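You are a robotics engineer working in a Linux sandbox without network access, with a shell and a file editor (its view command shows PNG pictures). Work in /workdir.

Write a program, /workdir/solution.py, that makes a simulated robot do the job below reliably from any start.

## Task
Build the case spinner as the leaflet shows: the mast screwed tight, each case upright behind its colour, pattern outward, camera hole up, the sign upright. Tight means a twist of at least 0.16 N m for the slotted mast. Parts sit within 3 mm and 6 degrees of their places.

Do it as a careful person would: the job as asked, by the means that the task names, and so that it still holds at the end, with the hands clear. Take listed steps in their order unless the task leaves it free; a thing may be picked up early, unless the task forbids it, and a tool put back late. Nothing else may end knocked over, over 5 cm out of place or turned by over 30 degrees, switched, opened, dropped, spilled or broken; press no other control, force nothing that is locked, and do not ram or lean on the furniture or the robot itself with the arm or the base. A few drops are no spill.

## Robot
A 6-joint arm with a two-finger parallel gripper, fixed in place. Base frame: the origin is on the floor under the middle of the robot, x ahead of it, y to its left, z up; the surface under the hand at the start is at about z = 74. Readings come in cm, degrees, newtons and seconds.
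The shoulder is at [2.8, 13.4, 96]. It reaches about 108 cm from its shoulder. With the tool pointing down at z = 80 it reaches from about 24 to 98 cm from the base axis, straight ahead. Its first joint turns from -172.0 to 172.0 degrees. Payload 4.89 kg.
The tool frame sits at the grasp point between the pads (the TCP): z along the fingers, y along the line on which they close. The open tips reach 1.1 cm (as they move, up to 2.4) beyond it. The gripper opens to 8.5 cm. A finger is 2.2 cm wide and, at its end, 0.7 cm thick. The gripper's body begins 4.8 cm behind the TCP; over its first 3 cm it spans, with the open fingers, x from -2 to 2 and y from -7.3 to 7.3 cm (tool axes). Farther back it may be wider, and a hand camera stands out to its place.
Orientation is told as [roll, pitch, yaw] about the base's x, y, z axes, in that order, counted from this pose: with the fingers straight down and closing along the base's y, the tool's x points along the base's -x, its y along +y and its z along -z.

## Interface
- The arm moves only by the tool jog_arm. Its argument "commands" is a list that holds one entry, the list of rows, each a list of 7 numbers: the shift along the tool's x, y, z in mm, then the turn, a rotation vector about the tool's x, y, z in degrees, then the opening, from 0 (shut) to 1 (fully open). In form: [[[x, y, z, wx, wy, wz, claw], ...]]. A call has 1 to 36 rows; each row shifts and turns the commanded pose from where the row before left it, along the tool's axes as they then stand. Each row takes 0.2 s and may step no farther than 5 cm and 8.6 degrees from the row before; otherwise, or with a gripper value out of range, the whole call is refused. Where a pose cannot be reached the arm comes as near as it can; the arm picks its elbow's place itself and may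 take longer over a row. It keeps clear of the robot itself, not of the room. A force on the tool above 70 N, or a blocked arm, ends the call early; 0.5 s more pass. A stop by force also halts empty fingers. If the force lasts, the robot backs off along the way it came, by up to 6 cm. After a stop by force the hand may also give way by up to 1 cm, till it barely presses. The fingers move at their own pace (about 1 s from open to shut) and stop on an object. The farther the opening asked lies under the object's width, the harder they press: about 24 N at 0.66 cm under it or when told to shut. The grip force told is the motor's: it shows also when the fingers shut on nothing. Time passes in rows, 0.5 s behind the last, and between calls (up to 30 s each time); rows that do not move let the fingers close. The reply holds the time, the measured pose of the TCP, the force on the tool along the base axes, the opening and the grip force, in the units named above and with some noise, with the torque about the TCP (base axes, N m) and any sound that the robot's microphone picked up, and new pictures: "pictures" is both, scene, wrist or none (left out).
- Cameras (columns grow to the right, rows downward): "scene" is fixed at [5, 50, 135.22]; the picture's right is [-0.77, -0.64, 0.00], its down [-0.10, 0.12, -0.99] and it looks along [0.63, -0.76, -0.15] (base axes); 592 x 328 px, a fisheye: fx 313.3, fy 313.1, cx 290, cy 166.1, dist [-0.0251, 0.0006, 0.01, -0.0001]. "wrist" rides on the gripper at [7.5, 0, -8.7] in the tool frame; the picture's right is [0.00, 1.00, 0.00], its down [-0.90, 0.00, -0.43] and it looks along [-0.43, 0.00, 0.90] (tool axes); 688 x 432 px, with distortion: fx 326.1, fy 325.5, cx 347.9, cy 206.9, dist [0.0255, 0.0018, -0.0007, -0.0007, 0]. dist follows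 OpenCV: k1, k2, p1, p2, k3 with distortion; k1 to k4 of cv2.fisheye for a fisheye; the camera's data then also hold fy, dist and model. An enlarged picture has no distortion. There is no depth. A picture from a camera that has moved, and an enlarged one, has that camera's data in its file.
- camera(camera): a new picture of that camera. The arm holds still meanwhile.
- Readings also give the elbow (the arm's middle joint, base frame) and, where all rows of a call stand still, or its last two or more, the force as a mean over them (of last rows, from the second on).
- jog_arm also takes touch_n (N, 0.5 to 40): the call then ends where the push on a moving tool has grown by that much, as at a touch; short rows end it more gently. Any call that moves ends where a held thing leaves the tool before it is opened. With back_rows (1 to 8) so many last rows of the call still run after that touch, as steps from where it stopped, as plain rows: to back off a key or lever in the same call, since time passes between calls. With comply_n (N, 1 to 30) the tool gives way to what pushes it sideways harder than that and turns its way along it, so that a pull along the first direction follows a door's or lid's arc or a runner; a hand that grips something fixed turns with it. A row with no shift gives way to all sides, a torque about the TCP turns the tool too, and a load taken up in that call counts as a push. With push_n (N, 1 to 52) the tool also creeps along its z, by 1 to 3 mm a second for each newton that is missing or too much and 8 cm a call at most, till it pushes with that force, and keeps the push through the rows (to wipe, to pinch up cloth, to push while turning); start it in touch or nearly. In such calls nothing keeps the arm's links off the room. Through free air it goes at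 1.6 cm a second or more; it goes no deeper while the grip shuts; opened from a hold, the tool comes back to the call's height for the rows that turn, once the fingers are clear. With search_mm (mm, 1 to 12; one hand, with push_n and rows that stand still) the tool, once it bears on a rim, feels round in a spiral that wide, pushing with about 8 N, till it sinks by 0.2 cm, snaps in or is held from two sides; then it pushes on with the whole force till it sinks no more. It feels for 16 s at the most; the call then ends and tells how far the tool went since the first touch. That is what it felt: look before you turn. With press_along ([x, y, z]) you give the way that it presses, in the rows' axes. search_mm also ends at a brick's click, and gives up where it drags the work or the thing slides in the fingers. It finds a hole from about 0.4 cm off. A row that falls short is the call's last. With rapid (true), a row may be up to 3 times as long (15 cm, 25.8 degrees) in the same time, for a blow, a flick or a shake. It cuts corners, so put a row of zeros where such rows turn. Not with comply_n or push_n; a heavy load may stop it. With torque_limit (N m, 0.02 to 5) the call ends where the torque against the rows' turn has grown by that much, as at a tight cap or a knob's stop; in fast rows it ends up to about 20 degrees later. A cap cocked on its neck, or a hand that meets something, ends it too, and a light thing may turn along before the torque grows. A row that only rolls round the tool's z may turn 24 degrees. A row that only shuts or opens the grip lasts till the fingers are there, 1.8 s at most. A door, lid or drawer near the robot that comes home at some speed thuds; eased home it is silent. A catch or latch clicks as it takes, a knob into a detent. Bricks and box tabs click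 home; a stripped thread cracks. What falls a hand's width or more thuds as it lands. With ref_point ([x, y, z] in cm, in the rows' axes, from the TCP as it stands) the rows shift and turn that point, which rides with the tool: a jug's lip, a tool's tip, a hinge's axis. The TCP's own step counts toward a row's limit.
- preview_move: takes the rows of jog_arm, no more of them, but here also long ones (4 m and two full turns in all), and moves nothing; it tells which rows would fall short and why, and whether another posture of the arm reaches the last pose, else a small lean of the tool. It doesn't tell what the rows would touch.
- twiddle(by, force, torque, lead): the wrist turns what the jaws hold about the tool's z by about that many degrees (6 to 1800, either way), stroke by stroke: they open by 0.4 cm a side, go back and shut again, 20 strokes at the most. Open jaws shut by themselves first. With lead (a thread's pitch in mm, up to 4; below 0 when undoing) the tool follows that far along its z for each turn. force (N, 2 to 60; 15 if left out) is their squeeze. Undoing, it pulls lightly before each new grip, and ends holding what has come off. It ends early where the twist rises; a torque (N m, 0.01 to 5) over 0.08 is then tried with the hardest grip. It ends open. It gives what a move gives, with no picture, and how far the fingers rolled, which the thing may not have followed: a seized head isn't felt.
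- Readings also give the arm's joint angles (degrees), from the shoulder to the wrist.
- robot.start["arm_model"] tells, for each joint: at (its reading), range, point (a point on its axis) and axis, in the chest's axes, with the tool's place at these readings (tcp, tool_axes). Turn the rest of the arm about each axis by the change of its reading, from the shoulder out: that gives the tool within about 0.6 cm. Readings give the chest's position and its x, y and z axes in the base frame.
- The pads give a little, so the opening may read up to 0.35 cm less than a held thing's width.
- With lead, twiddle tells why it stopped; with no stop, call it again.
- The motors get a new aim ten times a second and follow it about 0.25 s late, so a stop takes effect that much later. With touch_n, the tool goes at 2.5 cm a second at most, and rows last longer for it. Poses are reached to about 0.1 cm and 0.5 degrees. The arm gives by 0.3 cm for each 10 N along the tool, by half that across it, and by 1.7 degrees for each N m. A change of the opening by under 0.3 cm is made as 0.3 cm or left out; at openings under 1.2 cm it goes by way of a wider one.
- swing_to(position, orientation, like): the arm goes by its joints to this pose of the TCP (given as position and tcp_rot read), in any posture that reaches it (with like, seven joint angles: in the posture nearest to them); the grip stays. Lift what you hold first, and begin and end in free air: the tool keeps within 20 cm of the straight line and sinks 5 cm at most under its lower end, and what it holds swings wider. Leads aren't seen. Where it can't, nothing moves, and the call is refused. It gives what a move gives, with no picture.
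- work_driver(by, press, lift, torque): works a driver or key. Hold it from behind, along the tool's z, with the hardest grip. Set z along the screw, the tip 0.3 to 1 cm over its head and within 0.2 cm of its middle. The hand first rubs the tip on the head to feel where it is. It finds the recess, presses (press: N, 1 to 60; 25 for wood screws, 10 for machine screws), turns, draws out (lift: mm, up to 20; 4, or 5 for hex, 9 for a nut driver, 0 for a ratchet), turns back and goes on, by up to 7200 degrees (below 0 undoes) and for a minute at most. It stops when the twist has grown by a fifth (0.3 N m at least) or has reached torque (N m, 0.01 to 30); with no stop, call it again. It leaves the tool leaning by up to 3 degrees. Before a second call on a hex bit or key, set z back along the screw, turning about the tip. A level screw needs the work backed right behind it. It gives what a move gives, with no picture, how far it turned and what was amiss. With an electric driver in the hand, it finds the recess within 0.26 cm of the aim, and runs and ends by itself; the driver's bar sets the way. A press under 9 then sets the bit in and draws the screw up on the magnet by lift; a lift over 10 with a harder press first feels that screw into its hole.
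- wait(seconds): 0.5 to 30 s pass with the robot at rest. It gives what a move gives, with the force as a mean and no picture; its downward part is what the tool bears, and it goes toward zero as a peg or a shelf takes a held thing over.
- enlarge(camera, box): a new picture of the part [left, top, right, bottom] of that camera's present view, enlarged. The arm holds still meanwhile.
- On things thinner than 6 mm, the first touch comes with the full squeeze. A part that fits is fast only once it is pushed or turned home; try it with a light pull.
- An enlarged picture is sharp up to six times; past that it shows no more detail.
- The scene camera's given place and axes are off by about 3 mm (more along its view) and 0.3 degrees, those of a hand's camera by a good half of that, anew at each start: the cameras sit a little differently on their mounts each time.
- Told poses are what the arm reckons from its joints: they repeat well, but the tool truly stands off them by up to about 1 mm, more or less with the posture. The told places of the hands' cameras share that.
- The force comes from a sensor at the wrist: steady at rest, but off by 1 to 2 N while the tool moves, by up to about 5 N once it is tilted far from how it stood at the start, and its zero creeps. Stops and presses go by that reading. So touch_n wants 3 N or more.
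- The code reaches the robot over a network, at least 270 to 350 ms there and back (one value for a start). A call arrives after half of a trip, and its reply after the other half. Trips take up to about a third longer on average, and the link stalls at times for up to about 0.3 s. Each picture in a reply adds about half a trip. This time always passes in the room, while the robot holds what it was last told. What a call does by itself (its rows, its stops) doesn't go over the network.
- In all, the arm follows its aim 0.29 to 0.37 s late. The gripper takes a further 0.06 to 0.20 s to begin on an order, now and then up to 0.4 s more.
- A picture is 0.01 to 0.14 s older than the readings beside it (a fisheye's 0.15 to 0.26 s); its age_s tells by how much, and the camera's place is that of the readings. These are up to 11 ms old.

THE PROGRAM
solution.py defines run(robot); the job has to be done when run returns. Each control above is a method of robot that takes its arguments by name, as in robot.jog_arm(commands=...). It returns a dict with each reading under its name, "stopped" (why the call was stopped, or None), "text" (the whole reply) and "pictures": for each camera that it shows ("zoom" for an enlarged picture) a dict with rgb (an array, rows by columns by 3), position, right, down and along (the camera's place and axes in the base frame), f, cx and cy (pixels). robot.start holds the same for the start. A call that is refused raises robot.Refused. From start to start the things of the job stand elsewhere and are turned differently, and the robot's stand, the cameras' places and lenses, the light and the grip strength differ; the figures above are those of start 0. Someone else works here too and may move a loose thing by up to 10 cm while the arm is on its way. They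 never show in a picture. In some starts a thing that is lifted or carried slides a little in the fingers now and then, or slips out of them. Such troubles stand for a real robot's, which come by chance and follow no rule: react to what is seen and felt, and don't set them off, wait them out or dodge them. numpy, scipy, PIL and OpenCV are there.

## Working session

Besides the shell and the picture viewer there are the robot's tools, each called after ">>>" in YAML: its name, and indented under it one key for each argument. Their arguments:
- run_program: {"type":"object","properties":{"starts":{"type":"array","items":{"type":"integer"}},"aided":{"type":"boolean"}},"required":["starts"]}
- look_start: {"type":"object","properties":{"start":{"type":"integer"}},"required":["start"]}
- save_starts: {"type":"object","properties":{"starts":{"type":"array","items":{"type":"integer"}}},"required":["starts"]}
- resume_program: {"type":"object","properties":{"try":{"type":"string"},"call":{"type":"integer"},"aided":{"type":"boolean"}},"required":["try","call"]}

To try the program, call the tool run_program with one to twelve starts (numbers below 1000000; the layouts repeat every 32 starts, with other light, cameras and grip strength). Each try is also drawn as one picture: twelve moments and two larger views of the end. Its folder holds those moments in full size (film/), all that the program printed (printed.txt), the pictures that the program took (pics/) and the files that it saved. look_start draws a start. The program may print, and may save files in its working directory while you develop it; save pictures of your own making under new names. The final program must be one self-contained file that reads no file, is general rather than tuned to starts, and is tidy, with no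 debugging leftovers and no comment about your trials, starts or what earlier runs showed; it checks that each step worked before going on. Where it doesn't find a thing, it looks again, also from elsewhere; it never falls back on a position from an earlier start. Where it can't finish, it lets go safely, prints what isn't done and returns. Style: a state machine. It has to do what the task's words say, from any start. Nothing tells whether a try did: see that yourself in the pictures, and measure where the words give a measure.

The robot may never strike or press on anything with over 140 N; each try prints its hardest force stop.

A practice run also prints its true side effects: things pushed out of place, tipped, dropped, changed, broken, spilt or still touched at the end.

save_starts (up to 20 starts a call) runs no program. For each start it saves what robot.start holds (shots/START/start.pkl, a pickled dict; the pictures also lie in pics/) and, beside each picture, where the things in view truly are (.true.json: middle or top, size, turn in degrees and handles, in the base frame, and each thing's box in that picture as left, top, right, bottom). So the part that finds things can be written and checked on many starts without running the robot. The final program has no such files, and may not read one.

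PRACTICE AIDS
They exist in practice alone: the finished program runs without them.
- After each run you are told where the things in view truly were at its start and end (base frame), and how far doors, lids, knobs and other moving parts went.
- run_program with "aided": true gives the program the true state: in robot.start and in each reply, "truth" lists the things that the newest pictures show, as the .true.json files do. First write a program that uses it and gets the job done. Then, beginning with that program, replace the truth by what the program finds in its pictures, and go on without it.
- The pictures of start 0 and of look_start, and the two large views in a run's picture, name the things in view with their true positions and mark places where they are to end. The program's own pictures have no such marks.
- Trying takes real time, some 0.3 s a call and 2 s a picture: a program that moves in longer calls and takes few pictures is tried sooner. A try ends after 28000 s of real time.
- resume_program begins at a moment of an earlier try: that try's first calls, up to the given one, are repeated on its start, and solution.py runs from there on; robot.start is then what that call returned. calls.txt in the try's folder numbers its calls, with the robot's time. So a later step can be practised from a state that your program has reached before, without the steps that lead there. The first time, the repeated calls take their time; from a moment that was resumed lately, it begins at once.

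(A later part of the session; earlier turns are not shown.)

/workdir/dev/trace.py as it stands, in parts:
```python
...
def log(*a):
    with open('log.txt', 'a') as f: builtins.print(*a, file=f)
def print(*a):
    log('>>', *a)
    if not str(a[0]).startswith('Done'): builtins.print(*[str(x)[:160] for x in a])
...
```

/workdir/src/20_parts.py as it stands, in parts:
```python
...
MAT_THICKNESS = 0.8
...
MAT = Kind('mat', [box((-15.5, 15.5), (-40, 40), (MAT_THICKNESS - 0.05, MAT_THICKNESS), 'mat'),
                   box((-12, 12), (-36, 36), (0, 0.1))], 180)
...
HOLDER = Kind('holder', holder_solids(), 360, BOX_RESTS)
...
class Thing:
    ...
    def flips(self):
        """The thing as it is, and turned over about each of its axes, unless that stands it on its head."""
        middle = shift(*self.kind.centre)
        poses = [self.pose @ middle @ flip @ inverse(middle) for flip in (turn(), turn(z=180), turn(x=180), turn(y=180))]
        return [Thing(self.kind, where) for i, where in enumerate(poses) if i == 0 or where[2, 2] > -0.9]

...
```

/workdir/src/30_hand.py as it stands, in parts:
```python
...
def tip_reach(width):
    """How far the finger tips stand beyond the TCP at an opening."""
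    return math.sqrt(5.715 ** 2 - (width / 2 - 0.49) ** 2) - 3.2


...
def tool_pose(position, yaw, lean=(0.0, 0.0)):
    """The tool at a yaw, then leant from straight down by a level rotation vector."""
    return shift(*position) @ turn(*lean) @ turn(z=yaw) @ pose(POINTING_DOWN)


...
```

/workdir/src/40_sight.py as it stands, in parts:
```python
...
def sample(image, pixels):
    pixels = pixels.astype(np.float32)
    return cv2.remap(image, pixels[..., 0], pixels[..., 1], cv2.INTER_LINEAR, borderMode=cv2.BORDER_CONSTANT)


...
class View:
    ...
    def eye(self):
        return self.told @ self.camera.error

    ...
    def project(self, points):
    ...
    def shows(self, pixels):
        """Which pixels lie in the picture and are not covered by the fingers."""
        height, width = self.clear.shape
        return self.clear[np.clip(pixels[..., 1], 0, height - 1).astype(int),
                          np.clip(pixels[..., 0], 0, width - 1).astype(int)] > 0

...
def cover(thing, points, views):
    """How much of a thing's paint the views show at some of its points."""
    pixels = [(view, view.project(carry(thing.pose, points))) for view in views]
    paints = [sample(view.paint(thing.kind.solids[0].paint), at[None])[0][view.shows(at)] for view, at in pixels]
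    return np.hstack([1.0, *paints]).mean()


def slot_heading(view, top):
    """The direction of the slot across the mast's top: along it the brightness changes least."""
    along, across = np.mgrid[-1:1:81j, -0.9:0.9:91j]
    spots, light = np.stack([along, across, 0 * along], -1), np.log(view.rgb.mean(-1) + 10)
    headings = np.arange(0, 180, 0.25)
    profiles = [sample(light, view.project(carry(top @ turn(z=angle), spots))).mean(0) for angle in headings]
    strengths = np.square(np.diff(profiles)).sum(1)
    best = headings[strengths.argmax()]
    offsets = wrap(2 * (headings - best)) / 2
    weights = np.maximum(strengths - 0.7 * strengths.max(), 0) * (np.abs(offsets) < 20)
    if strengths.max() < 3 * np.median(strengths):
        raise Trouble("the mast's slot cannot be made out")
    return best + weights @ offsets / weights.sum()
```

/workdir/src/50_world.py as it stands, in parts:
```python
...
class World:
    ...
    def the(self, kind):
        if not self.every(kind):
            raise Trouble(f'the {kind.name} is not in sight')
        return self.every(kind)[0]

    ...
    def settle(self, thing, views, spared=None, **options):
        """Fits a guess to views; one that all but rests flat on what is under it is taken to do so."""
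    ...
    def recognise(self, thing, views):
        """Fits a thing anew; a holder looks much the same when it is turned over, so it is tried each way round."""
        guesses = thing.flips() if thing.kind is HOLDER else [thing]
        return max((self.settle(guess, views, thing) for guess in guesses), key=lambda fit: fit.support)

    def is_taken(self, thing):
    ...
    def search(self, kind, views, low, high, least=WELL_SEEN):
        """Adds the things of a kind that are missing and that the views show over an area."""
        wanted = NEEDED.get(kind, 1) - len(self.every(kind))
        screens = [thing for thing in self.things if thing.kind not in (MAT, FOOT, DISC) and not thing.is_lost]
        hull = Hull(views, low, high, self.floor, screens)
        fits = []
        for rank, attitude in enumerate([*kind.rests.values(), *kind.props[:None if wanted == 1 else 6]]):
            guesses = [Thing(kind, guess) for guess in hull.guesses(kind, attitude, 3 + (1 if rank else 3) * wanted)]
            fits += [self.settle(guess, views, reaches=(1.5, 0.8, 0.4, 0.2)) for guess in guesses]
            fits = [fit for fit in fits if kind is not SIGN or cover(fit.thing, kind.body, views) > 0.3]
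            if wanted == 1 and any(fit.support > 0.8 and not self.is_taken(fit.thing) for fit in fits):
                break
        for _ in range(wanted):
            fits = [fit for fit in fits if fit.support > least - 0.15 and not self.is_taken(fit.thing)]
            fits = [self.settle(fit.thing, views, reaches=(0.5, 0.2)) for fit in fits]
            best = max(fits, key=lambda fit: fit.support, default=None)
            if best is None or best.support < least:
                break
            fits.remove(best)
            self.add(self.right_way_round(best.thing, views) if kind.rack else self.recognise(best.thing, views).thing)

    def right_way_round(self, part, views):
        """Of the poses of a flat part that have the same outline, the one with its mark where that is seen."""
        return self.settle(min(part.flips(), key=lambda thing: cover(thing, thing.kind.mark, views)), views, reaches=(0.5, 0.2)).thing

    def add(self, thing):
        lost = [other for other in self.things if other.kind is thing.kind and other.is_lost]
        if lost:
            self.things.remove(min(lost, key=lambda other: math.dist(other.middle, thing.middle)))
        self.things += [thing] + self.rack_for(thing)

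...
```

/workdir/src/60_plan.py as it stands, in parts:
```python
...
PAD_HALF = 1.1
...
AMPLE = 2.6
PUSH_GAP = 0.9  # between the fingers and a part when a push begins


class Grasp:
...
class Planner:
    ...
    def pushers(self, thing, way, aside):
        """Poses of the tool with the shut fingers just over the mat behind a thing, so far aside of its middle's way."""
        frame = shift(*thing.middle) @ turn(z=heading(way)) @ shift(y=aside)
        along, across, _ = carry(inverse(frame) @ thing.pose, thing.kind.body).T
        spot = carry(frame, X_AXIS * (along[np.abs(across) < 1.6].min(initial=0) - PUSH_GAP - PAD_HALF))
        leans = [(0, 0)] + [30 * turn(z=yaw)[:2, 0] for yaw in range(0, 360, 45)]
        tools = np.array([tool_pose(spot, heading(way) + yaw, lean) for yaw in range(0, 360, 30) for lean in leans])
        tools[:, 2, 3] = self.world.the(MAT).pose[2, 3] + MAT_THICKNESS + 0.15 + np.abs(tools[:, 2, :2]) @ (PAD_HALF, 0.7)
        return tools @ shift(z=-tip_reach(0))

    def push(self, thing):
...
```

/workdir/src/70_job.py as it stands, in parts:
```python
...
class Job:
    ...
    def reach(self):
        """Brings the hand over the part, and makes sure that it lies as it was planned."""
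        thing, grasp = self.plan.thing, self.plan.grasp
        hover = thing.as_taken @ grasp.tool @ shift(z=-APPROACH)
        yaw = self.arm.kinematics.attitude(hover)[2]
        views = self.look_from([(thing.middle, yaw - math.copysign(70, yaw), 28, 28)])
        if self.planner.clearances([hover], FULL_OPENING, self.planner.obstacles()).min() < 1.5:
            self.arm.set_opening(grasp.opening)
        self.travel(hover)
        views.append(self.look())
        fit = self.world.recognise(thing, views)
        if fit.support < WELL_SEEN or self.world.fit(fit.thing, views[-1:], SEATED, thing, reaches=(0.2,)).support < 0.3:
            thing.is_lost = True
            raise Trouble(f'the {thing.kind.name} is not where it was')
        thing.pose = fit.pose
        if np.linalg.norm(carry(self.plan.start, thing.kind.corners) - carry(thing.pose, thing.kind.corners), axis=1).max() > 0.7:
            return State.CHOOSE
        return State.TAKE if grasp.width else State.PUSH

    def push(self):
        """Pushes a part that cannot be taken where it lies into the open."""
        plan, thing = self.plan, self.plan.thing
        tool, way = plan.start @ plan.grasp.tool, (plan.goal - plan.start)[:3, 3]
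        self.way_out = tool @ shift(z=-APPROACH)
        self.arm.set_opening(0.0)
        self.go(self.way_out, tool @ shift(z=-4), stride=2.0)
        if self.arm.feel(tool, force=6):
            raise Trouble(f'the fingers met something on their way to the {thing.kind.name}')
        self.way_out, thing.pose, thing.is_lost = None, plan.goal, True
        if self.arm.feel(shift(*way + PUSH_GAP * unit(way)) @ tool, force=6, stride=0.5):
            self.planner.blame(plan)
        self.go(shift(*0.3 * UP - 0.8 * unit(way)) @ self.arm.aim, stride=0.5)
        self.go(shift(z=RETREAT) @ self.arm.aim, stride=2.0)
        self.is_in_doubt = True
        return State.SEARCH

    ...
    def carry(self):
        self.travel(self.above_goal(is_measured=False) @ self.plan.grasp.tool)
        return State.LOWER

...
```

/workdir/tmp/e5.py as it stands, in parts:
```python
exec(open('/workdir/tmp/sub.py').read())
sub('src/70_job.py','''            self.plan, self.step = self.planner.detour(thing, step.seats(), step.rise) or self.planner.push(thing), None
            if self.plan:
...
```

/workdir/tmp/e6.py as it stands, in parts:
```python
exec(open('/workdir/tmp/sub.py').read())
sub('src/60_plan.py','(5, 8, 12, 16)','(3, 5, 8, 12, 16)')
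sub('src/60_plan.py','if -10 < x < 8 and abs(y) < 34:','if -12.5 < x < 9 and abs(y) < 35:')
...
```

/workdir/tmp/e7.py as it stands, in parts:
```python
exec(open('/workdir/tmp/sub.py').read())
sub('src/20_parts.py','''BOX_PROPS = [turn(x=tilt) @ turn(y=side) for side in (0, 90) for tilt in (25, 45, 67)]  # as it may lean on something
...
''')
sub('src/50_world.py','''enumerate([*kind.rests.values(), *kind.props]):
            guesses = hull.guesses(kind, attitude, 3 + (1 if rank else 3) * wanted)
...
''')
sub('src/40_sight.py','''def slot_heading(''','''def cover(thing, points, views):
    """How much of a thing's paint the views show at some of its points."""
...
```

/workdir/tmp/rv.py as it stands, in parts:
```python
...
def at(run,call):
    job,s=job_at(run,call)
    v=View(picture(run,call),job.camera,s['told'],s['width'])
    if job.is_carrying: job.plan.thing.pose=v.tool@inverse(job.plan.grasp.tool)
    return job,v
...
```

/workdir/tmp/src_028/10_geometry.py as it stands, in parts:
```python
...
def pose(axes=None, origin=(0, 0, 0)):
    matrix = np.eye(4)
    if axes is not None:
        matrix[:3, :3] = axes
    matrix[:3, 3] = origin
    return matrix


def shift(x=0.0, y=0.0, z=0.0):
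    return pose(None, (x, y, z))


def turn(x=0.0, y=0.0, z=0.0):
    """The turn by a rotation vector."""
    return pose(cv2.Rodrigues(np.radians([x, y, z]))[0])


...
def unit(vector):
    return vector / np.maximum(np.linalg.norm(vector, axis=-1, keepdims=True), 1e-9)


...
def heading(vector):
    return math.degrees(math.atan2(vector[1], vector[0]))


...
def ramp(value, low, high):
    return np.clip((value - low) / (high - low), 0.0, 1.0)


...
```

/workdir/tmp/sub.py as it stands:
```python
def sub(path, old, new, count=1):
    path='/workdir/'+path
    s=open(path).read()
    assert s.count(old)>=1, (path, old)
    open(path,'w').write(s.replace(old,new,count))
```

```bash
cd /workdir && cat > tmp/e8.py <<'EOF'
exec(open('/workdir/tmp/sub.py').read())
sub('src/60_plan.py','''        """Poses of the tool with the shut fingers just over the mat behind a thing, so far aside of its middle's way."""
''','''        """Poses of the tool with the shut fingers just over the mat behind a thing, so far aside of its middle's way.

        The hand never leans back, which would wedge a thin part under the finger tips.
        """
''')
sub('src/60_plan.py','''        leans = [(0, 0)] + [30 * turn(z=yaw)[:2, 0] for yaw in range(0, 360, 45)]
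        tools = np.array([tool_pose(spot, heading(way) + yaw, lean) for yaw in range(0, 360, 30) for lean in leans])
        tools[:, 2, 3] = self.world.the(MAT).pose[2, 3] + MAT_THICKNESS + 0.15 + np.abs(tools[:, 2, :2]) @ (PAD_HALF, 0.7)
        return tools @ shift(z=-tip_reach(0))
''','''        tools = np.array([pose(frame[:3, :3], spot) @ turn(x=sideways) @ turn(y=forward) @ tool_pose((0, 0, 0), yaw)
                          for yaw in range(0, 360, 90) for sideways in range(-40, 41, 20) for forward in (0, 15, 30)])
        tools[:, 2, 3] = self.world.the(MAT).pose[2, 3] + MAT_THICKNESS + 0.06 + np.abs(tools[:, 2, :2]) @ (PAD_HALF, 0.7)
        return tools @ shift(z=-SHUT_REACH)
''')
sub('src/60_plan.py','''PUSH_GAP = 0.9  # between the fingers and a part when a push begins
''','''PUSH_GAP = 0.9      # between the fingers and a part when a push begins
SHUT_REACH = 2.36   # of the shut fingers' ends beyond the TCP
''')
sub('src/70_job.py','''@ tool, force=6, stride=0.5):''','''@ tool, force=8, stride=0.5):''')
sub('src/40_sight.py','''def slot_heading(''','''def mark_clarity(part, views):
    """How plainly the views show a flat part's mark: it lacks the part's paint, and differs from the face round it."""
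    kind, odd, count = part.kind, 0.0, 1.0
    around = np.mgrid[-0.75:0.75:11j, 0:0:1j, 1.45:1.88:6j].reshape(3, -1).T * kind.half + kind.mark[0] * (0, 1, 0)
    for view in views:
        pixels = (view.project(carry(part.pose, points)) for points in (kind.mark, around))
        mark, face = (np.log(sample(view.rgb, at[None])[0][view.shows(at)] + 10) for at in pixels)
        if len(face) > 10:
            facing = abs(unit(part.middle - view.eye[:3, 3]) @ part.pose[:3, 1])
            odd += facing * ramp(np.linalg.norm(mark - np.median(face, 0), axis=1), 0.2, 0.5).sum()
            count += facing * len(mark)
    return odd / count - cover(part, kind.mark, views)


def slot_heading(''')
s=open('/workdir/src/50_world.py').read()
a=s.index('    def right_way_round('); b=s.index('    def add(self')
s=s[:a]+s[b:]
open('/workdir/src/50_world.py','w').write(s)
sub('src/50_world.py','''        """Fits a thing anew; a holder looks much the same when it is turned over, so it is tried each way round."""
        guesses = thing.flips() if thing.kind is HOLDER else [thing]
        return max((self.settle(guess, views, thing) for guess in guesses), key=lambda fit: fit.support)
''','''        """Fits a thing anew; a holder or a flat part looks much the same when it is turned over, so it is tried each way round."""
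        fits = [self.settle(guess, views, thing) for guess in (thing.flips() if thing.kind.props else [thing])]
        return max(fits, key=lambda fit: fit.support + (mark_clarity(fit.thing, views) if thing.kind.rack else 0.0))
''')
sub('src/50_world.py','''self.right_way_round(best.thing, views) if kind.rack else self.recognise(best.thing, views).thing''','''self.recognise(best.thing, views).thing''')
sub('src/70_job.py','''        fit = self.world.recognise(thing, views)
''','''        is_racked = thing.kind.rack and thing.rest == 'upright'
        fit = self.world.settle(thing, views) if is_racked else self.world.recognise(thing, views)
''')
EOF
python tmp/e8.py; python - <<'EOF'
s=open('/workdir/tmp/t7.py').read()
print(s[:0])
EOF
(OMP_NUM_THREADS=1 timeout 570 python tmp/t7.py 028 > tmp/o1.txt 2>&1 & OMP_NUM_THREADS=1 timeout 570 python tmp/t7.py 027 > tmp/o2.txt 2>&1; wait); cat tmp/o1.txt tmp/o2.txt
```

```text
028_start192 [] 25 mat[69.7 16.8 74.4]None foot[69.6 16.7 78.4]None disc[57.7 46.4 76.1]None blue case[81.  48.7 82.2]None rack[81.2 48.7 76. ]None pink case[80.9 -3.4 82.2]None rack[81.1 -3.4 76. ]None orange case[80.9 36.7 82.2]None rack[81.2 36.7 76. ]None green case[ 80.9 -15.4  82.2]None rack[ 81.1 -15.4  76. ]None holder[ 67.1 -15.9  77.8]None holder[55.4  1.3 77.8]None holder[ 52.8 -20.5  77. ]None holder[66.1 -3.8 77.8]None mast[73.1  2.7 82.7]None sign[ 73.1 -11.3  77.8]None rack[ 73.1 -11.3  75.5]None ring[71.7 30.7 75.2]None collar[62.1 29.6 75.2]None peg[73.1  2.7 75.3]None
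028_start194 [] 49 mat[74.7  6.7 74.4]None foot[74.6  6.6 78.4]None disc[63.3 33.8 76.1]None blue case[85.9 38.6 82.2]None rack[86.2 38.6 76. ]None pink case[ 85.9 -13.5  82.2]None rack[ 86.1 -13.5  76. ]None orange case[85.9 26.5 82.2]None rack[86.2 26.5 76. ]None green case[ 85.9 -25.5  82.2]None rack[ 86.2 -25.5  76. ]None holder[54.6 -9.3 74.9]None holder[ 68.9 -33.5  77.6]None holder[ 61.3 -24.8  77.8]None holder[ 73.2 -21.7  77.8]None mast[76.7 -5.4 76.2]None sign[ 78.1 -21.5  77.8]None rack[ 78.1 -21.5  75.5]None ring[61.1  8.7 75.2]None collar[70.5 17.9 75.2]None peg[78.1 -7.5 75.3]None
028_start195 [] 28 mat[64.5 11.5 74.4]None foot[64.4 11.4 78.4]None disc[57.8 40.4 76.1]None blue case[75.7 43.4 82.2]None rack[75.9 43.4 76. ]None pink case[75.7 -8.6 82.2]None rack[75.9 -8.6 76. ]None orange case[75.7 31.4 82.2]None rack[75.9 31.4 76. ]None green case[ 75.7 -20.6  82.2]None rack[ 75.9 -20.6  76. ]None holder[ 45.2 -22.7  77. ]None holder[ 59.3 -21.6  77.8]None holder[ 52.9 -20.6  77.8]None holder[46.9 -8.3 77. ]None mast[68.1 -4.  76.2]None sign[ 67.9 -16.6  77.8]None rack[ 67.9 -16.6  75.5]None ring[50.6  2.5 75.2]None collar[55.4 24.8 75.2]None peg[67.7 -2.6 75.3]None
028_start196 [] 28 mat[64.4 16.5 74.4]None foot[64.4 16.4 78.4]None disc[57.7 45.8 76.1]None blue case[75.8 48.4 82.2]None rack[76.  48.4 76. ]None pink case[75.7 -3.6 82.2]None rack[75.9 -3.6 76. ]None orange case[75.7 36.4 82.2]None rack[75.9 36.4 76. ]None green case[ 75.6 -15.6  82.2]None rack[ 75.8 -15.6  76. ]None holder[ 62.3 -18.3  77.8]None holder[53.4  4.5 77.8]None holder[ 51.4 -17.7  77.8]None holder[60.2 -5.  77.8]None mast[67.9  2.4 82.7]None sign[ 67.9 -11.6  77.8]None rack[ 67.9 -11.6  75.5]None ring[50.  12.  75.2]None collar[64.9 28.  75.2]None peg[67.9  2.4 75.3]None
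028_start199 [] 23 mat[69.5  6.5 74.4]None foot[69.5  6.4 78.3]None disc[65.  34.3 76.1]None blue case[80.8 38.3 82.2]None rack[81.  38.3 76. ]None pink case[ 80.7 -13.6  82.2]None rack[ 81.  -13.6  76. ]None orange case[80.8 26.3 82.2]None rack[81.  26.3 76. ]None green case[ 80.7 -25.7  82.2]None rack[ 81.  -25.7  76. ]None holder[ 60.3 -31.2  77.8]None holder[ 66.3 -22.8  77.8]None holder[ 58.3 -16.3  77.8]None holder[ 64.9 -12.6  77.8]None mast[72.9 -7.6 82.7]None sign[ 72.9 -21.6  77.8]None rack[ 73.  -21.6  75.5]None ring[55.5  7.  75.3]None collar[62.6 18.2 75.2]None peg[72.9 -7.6 75.3]None
028_start201 [] 22 mat[79.6 11.6 74.4]None foot[79.5 11.5 78.3]None disc[72.8 41.  76.1]None blue case[90.8 43.5 82.2]None rack[91.1 43.5 76. ]None pink case[90.8 -8.5 82.2]None rack[91.  -8.5 76. ]None orange case[90.8 31.5 82.2]None rack[91.  31.5 76. ]None green case[ 90.8 -20.6  82.2]None rack[ 91.1 -20.6  76. ]None holder[ 60.8 -16.4  77. ]None holder[75.2 -7.6 77.8]None holder[ 67.8 -17.4  77.8]None holder[ 78.  -23.   77.8]None mast[83.  -2.5 82.7]None sign[ 83.  -16.5  77.8]None rack[ 83.1 -16.5  75.5]None ring[66.4 14.5 75.2]None collar[80.  22.4 75.2]None peg[83.  -2.5 75.3]None
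028_start202 [] 23 mat[74.6  6.5 74.4]None foot[74.5  6.4 78.4]None disc[65.  36.1 76.1]None blue case[85.8 38.4 82.2]None rack[86.  38.4 76. ]None pink case[ 85.8 -13.6  82.2]None rack[ 86.  -13.6  76. ]None orange case[85.8 26.4 82.2]None rack[86.  26.4 76. ]None green case[ 85.8 -25.6  82.2]None rack[ 86.  -25.6  76. ]None holder[54.6 10.3 77. ]None holder[55.2 -8.6 77. ]None holder[ 70.  -25.6  77.8]None holder[ 62.1 -22.7  77.8]None mast[78.  -7.6 82.7]None sign[ 78.  -21.6  77.8]None rack[ 78.  -21.6  75.5]None ring[60.1 15.3 75.2]None collar[71.  19.9 75.2]None peg[78.  -7.6 75.3]None
028_start204 [] 22 mat[64.7 16.5 74.4]None foot[64.6 16.4 78.4]None disc[60.1 44.4 76.1]None blue case[75.9 48.4 82.2]None rack[76.1 48.4 76. ]None pink case[75.9 -3.6 82.2]None rack[76.1 -3.6 76. ]None orange case[75.9 36.4 82.2]None rack[76.1 36.4 76. ]None green case[ 75.9 -15.6  82.2]None rack[ 76.1 -15.6  76. ]None holder[46.  -8.9 77. ]None holder[45.7  8.5 77. ]None holder[ 61.2 -14.9  77.8]None holder[50.1 24.7 77.8]None mast[68.1  2.4 82.7]None sign[ 68.1 -11.6  77.8]None rack[ 68.1 -11.6  75.5]None ring[52.5 13.1 75.2]None collar[61.1 29.9 75.2]None peg[68.1  2.4 75.3]None
028_start208 [] 22 mat[79.4 11.5 74.4]None foot[79.4 11.4 78.3]None disc[74.9 39.4 76.1]None blue case[90.7 43.3 82.2]None rack[90.8 43.3 76. ]None pink case[90.7 -8.6 82.2]None rack[90.9 -8.6 76. ]None orange case[90.7 31.4 82.2]None rack[90.9 31.4 76. ]None green case[ 90.7 -20.6  82.2]None rack[ 90.9 -20.6  76. ]None holder[64.1 -0.7 77.8]None holder[ 69.  -26.5  77.8]None holder[ 74.8 -20.6  77.8]None holder[76.4 -9.4 77.8]None mast[82.9 -2.6 82.7]None sign[ 82.9 -16.6  77.8]None rack[ 82.9 -16.6  75.5]None ring[66.8 21.6 75.2]None collar[75.8 23.7 75.2]None peg[82.9 -2.6 75.3]None
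028_start210 [] 21 mat[69.6  1.7 74.4]None foot[69.6  1.6 78.4]None disc[65.1 29.6 76.1]None blue case[80.8 33.6 82.2]None rack[81.1 33.6 76. ]None pink case[ 80.9 -18.4  82.2]None rack[ 81.1 -18.4  76. ]None orange case[80.9 21.6 82.2]None rack[81.1 21.6 76. ]None green case[ 80.9 -30.5  82.2]None rack[ 81.1 -30.5  76. ]None holder[50.  -6.4 77. ]None holder[ 55.2 -29.8  77.8]None holder[ 67.4 -24.3  77.8]None holder[ 62.8 -12.2  77.8]None mast[ 73.1 -12.4  82.7]None sign[ 73.1 -26.4  77.8]None rack[ 73.1 -26.4  75.5]None ring[55.3  8.2 75.2]None collar[66.  15.1 75.2]None peg[ 73.1 -12.4  75.3]None
028_start212 [] 24 mat[79.6 16.6 74.4]None foot[79.5 16.5 78.4]None disc[75.  44.5 76.1]None blue case[90.8 48.5 82.2]None rack[91.  48.5 76. ]None pink case[90.8 -3.5 82.2]None rack[91.1 -3.5 76. ]None orange case[90.8 36.5 82.2]None rack[91.  36.5 76. ]None green case[ 90.9 -15.5  82.2]None rack[ 91.1 -15.5  76. ]None holder[ 65.2 -20.9  77.8]None holder[ 76.9 -14.2  77.8]None holder[77.   2.2 77.6]None holder[ 70.1 -13.7  77.8]None mast[83.   2.5 82.7]None sign[ 83.1 -11.5  77.8]None rack[ 83.1 -11.5  75.5]None ring[66.1 17.9 75.2]None collar[80.  28.3 75.2]None peg[83.   2.5 75.3]None
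028_start214 [] 22 mat[64.6 21.7 74.4]None foot[64.6 21.6 78.4]None disc[53.6 50.5 76.1]None blue case[75.9 53.6 82.2]None rack[76.1 53.6 76. ]None pink case[75.9  1.6 82.2]None rack[76.1  1.6 76. ]None orange case[75.9 41.6 82.2]None rack[76.1 41.6 76. ]None green case[ 75.9 -10.4  82.2]None rack[ 76.1 -10.4  76. ]None holder[46.  -8.9 77. ]None holder[59.1  0.9 77.8]None holder[ 62.7 -11.   77.8]None holder[50.5  5.5 77.8]None mast[68.1  7.6 82.7]None sign[68.1 -6.4 77.8]None rack[68.2 -6.4 75.5]None ring[50.2 24.4 75.2]None collar[61.1 35.1 75.2]None peg[68.1  7.6 75.3]None
027_start162 [] 26 mat[74.6  6.8 74.4]None foot[74.5  6.6 78.3]None disc[63.2 33.8 76.1]None blue case[85.8 38.6 82.2]None rack[86.  38.6 76. ]None pink case[ 85.8 -13.4  82.2]None rack[ 86.1 -13.4  76. ]None orange case[85.8 26.7 82.2]None rack[86.  26.7 76. ]None green case[ 85.9 -25.4  82.2]None rack[ 86.1 -25.4  76. ]None holder[54.5 -9.3 74.9]None holder[ 68.9 -33.4  77.6]None holder[ 73.2 -21.6  77.8]None holder[ 61.2 -24.7  77.8]None mast[76.6 -5.3 76.2]None sign[ 78.1 -21.3  77.8]None rack[ 78.1 -21.3  75.5]None ring[61.   8.7 75.2]None collar[70.4 18.  75.2]None peg[78.  -7.4 75.3]None
027_start163 [] 27 mat[64.4 11.7 74.4]None foot[64.4 11.6 78.3]None disc[57.7 40.6 76.1]None blue case[75.6 43.6 82.2]None rack[75.8 43.6 76. ]None pink case[75.7 -8.4 82.2]None rack[75.9 -8.4 76. ]None orange case[75.7 31.6 82.2]None rack[75.9 31.6 76. ]None green case[ 75.7 -20.4  82.2]None rack[ 76.  -20.4  76. ]None holder[ 45.2 -22.5  77. ]None holder[46.9 -8.1 77. ]None holder[ 59.3 -21.4  77.8]None holder[ 52.9 -20.4  77.8]None mast[68.1 -3.8 76.2]None sign[ 67.9 -16.4  77.8]None rack[ 67.9 -16.4  75.5]None ring[50.6  2.7 75.2]None collar[55.3 25.  75.2]None peg[67.8 -2.4 75.3]None
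027_start165 [] 27 mat[64.5 21.6 74.4]None foot[64.4 21.5 78.4]None disc[56.1 51.7 76.1]None blue case[75.7 53.5 82.2]None rack[75.9 53.5 76. ]None pink case[75.7  1.5 82.2]None rack[76.   1.5 76. ]None orange case[75.7 41.5 82.2]None rack[75.9 41.5 76. ]None green case[ 75.7 -10.5  82.2]None rack[ 76.  -10.5  76. ]None holder[44.3 12.5 74.9]None holder[ 51.3 -15.8  77.8]None holder[46.7 -0.2 77. ]None holder[ 59.1 -12.9  77.8]None mast[67.9  7.5 82.7]None sign[67.9 -6.5 77.8]None rack[68.  -6.5 75.5]None ring[51.  26.3 75.2]None collar[60.9 35.  75.2]None peg[67.9  7.5 75.3]None
027_start169 [] 27 mat[79.4 11.6 74.4]None foot[79.4 11.5 78.4]None disc[72.7 41.  76.1]None blue case[90.7 43.5 82.2]None rack[90.9 43.5 76. ]None pink case[90.7 -8.5 82.2]None rack[90.9 -8.5 76. ]None orange case[90.7 31.5 82.2]None rack[90.9 31.5 76. ]None green case[ 90.7 -20.5  82.2]None rack[ 90.9 -20.5  76. ]None holder[ 60.6 -16.4  77. ]None holder[75.1 -7.5 77.8]None holder[ 77.9 -23.   77.8]None holder[ 67.7 -17.4  77.8]None mast[82.9 -2.5 82.7]None sign[ 82.9 -16.5  77.8]None rack[ 82.9 -16.5  75.5]None ring[66.3 14.5 75.2]None collar[79.8 22.4 75.2]None peg[82.9 -2.5 75.3]None
027_start173 [] 28 mat[64.6 16.7 74.4]None foot[64.5 16.6 78.4]None disc[58.4 46.8 76.1]None blue case[75.8 48.6 82.2]None rack[76.  48.6 76. ]None pink case[75.8 -3.4 82.2]None rack[76.1 -3.4 76. ]None orange case[75.8 36.6 82.2]None rack[76.  36.6 76. ]None green case[ 75.9 -15.4  82.2]None rack[ 76.1 -15.4  76. ]None holder[46.5 12.9 77.5]None holder[52.   0.7 77.8]None holder[ 55.6 -20.4  77.8]None holder[ 63.6 -11.8  77.8]None mast[68.   2.6 82.7]None sign[ 68.1 -11.4  77.8]None rack[ 68.1 -11.4  75.5]None ring[50.5 27.9 75.2]None collar[62.  28.7 75.2]None peg[68.   2.6 75.3]None
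027_start174 [] 24 mat[64.4 11.5 74.4]None foot[64.4 11.5 78.4]None disc[59.9 39.5 76.1]None blue case[75.7 43.5 82.2]None rack[75.9 43.5 76. ]None pink case[75.7 -8.5 82.2]None rack[75.9 -8.5 76. ]None orange case[75.7 31.5 82.2]None rack[75.9 31.5 76. ]None green case[ 75.7 -20.6  82.2]None rack[ 75.9 -20.6  76. ]None holder[ 50.7 -32.6  74.9]None holder[ 49.2 -22.3  77.8]None holder[62.5 -4.4 77.8]None holder[ 63.3 -15.3  77.8]None mast[67.9 -2.5 82.7]None sign[ 67.9 -16.6  77.8]None rack[ 67.9 -16.6  75.5]None ring[78.5 14.2 75.2]None collar[60.9 25.  75.2]None peg[67.9 -2.5 75.3]None
027_start176 [] 24 mat[79.5 11.6 74.4]None foot[79.4 11.5 78.4]None disc[74.9 39.5 76.1]None blue case[90.6 43.5 82.2]None rack[90.9 43.5 76. ]None pink case[90.7 -8.5 82.2]None rack[90.9 -8.5 76. ]None orange case[90.7 31.5 82.2]None rack[90.9 31.5 76. ]None green case[ 90.7 -20.4  82.2]None rack[ 90.9 -20.5  76. ]None holder[ 69.1 -26.4  77.8]None holder[64.2 -0.6 77.8]None holder[ 74.9 -20.5  77.8]None holder[76.5 -9.3 77.8]None mast[82.9 -2.5 82.7]None sign[ 82.9 -16.5  77.8]None rack[ 83.  -16.5  75.5]None ring[66.9 21.7 75.2]None collar[75.9 23.8 75.2]None peg[82.9 -2.5 75.3]None
027_start181 [] 23 mat[64.5 16.5 74.4]None foot[64.5 16.4 78.4]None disc[60.  44.5 76.1]None blue case[75.8 48.5 82.2]None rack[76.  48.5 76. ]None pink case[75.8 -3.6 82.2]None rack[76.  -3.6 76. ]None orange case[75.8 36.5 82.2]None rack[76.  36.5 76. ]None green case[ 75.8 -15.6  82.2]None rack[ 76.  -15.6  76. ]None holder[ 60.6 -18.4  77.8]None holder[53.   1.2 77.8]None holder[60.7 -6.7 77.8]None holder[ 49.5 -15.7  77.8]None mast[67.3  4.3 76.2]None sign[ 68.  -11.6  77.8]None rack[ 68.  -11.6  75.5]None ring[51.9 24.5 75.2]None collar[61.  29.9 75.2]None peg[67.9  2.3 75.3]None
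027_start184 [] 21 mat[74.6  1.5 74.4]None foot[74.6  1.4 78.4]None disc[63.1 32.  76.1]None blue case[85.9 33.4 82.2]None rack[86.1 33.4 76. ]None pink case[ 85.8 -18.6  82.2]None rack[ 86.  -18.6  76. ]None orange case[85.9 21.4 82.2]None rack[86.1 21.4 76. ]None green case[ 85.8 -30.6  82.2]None rack[ 86.  -30.6  76. ]None holder[ 55.7 -23.8  77. ]None holder[ 70.7 -26.6  77.8]None holder[ 60.5 -35.2  77.8]None holder[ 91.7 -40.4  77. ]None mast[ 78.  -12.6  82.7]None sign[ 78.  -26.6  77.8]None rack[ 78.  -26.6  75.5]None ring[60.5 -2.3 75.2]None collar[71.1 14.9 75.2]None peg[ 78.  -12.6  75.3]None
027_start187 [] 21 mat[64.5 16.6 74.4]None foot[64.4 16.5 78.4]None disc[56.8 45.4 76.1]None blue case[75.7 48.6 82.2]None rack[75.9 48.6 76. ]None pink case[75.8 -3.5 82.2]None rack[76.  -3.5 76. ]None orange case[75.7 36.6 82.2]None rack[75.9 36.6 76. ]None green case[ 75.8 -15.5  82.2]None rack[ 76.  -15.5  76. ]None holder[44.9  5.9 74.9]None holder[45.7 -9.8 74.9]None holder[57.1  0.6 77.8]None holder[ 63.2 -18.4  77.8]None mast[67.9  2.5 82.7]None sign[ 68.  -11.5  77.8]None rack[ 68.  -11.5  75.5]None ring[50.3 21.7 75.2]None collar[57.1 27.9 75.2]None peg[67.9  2.5 75.3]None
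027_start188 [] 23 mat[74.5 16.5 74.4]None foot[74.5 16.4 78.4]None disc[64.6 42.7 76.1]None blue case[85.8 48.4 82.2]None rack[86.  48.4 76. ]None pink case[85.8 -3.6 82.2]None rack[85.9 -3.6 76. ]None orange case[85.8 36.4 82.2]None rack[86.  36.4 76. ]None green case[ 85.7 -15.6  82.2]None rack[ 86.  -15.6  76. ]None holder[54.4 15.2 75.1]None holder[55.6  0.3 77. ]None holder[66.3  3.9 77.8]None holder[ 73.2 -14.   77.8]None mast[75.7  2.6 76.2]None sign[ 78.  -11.6  77.8]None rack[ 78.  -11.6  75.5]None ring[60.4 25.3 75.2]None collar[67.5 27.4 75.2]None peg[77.9  2.4 75.3]None
027_start189 [] 41 mat[64.7  6.6 74.4]None foot[64.6  6.5 78.4]None disc[53.4 32.8 76.1]None blue case[75.9 38.5 82.2]None rack[76.2 38.5 76. ]None pink case[ 75.9 -13.5  82.2]None rack[ 76.1 -13.5  76. ]None orange case[75.9 26.5 82.2]None rack[76.1 26.5 76. ]None green case[ 75.9 -25.6  82.2]None rack[ 76.1 -25.6  76. ]None holder[ 45.8 -37.9  74.9]None holder[ 62.4 -26.1  77.8]None holder[ 46.2 -22.9  77. ]None holder[56.4 -6.8 77.8]None mast[69.7 -6.4 76.2]None sign[ 68.2 -21.6  77.8]None rack[ 68.2 -21.6  75.5]None ring[51.3 17.6 75.2]None collar[65.  19.5 75.2]None peg[68.  -7.7 75.3]None
```

```bash
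cd /workdir && wc -l src/*.py && cat tmp/t7.py && ls
```

```text
   143 src/10_geometry.py
   180 src/20_parts.py
   194 src/30_hand.py
   402 src/40_sight.py
   194 src/50_world.py
   426 src/60_plan.py
   579 src/70_job.py
  2118 total
exec(open('/workdir/tmp/rv.py').read().split("if __name__")[0])
def replay(run):
    S=snaps(run); L=looks(run,'survey'); job=Job(Rb()); job.camera.mount=[s for s in S if s['tag']=='look'][0]['cam'][0]
    V=iter([View(picture(run,c),job.camera,x['told'],x['width']) for c in L for x in S if x['call']==c and x['tag']=='look'])
    job.look_from=lambda sights:[v for _,v in zip(sights,V)]
    job.survey(); return job
if __name__=='__main__':
  for d in sorted(p for a in sys.argv[1:] for p in glob.glob(f'/workdir/runs/{a}*')):
    run=d.split('/')[-1]; t0=time.process_time(); job=replay(run); W=job.world
    ref,_=job_at(run,[s for s in snaps(run) if s['tag'] not in ('survey','look')][0]['call'],[s for s in snaps(run) if s['tag'] not in ('survey','look')][0]['tag']); o=[]
    for t in W.things:
        c=[x for x in ref.world.things if x.kind is t.kind]
        r=min(c,key=lambda x:math.dist(x.middle,t.middle)) if c else None
        if r is None or math.dist(r.middle,t.middle)>.3 or (t.kind.period==360 and gap(r.pose,t.pose)[1]>3): o.append(f'{t.kind.name}{t.middle.round(1)}{r and np.round(gap(r.pose,t.pose),1)}')
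    print(run,[k.name for k in W.missing()],round(time.process_time()-t0),*o,flush=True)
build.py
dev
devbuild.sh
pics
runs
shots
solution.py
src
start0
tmp
```

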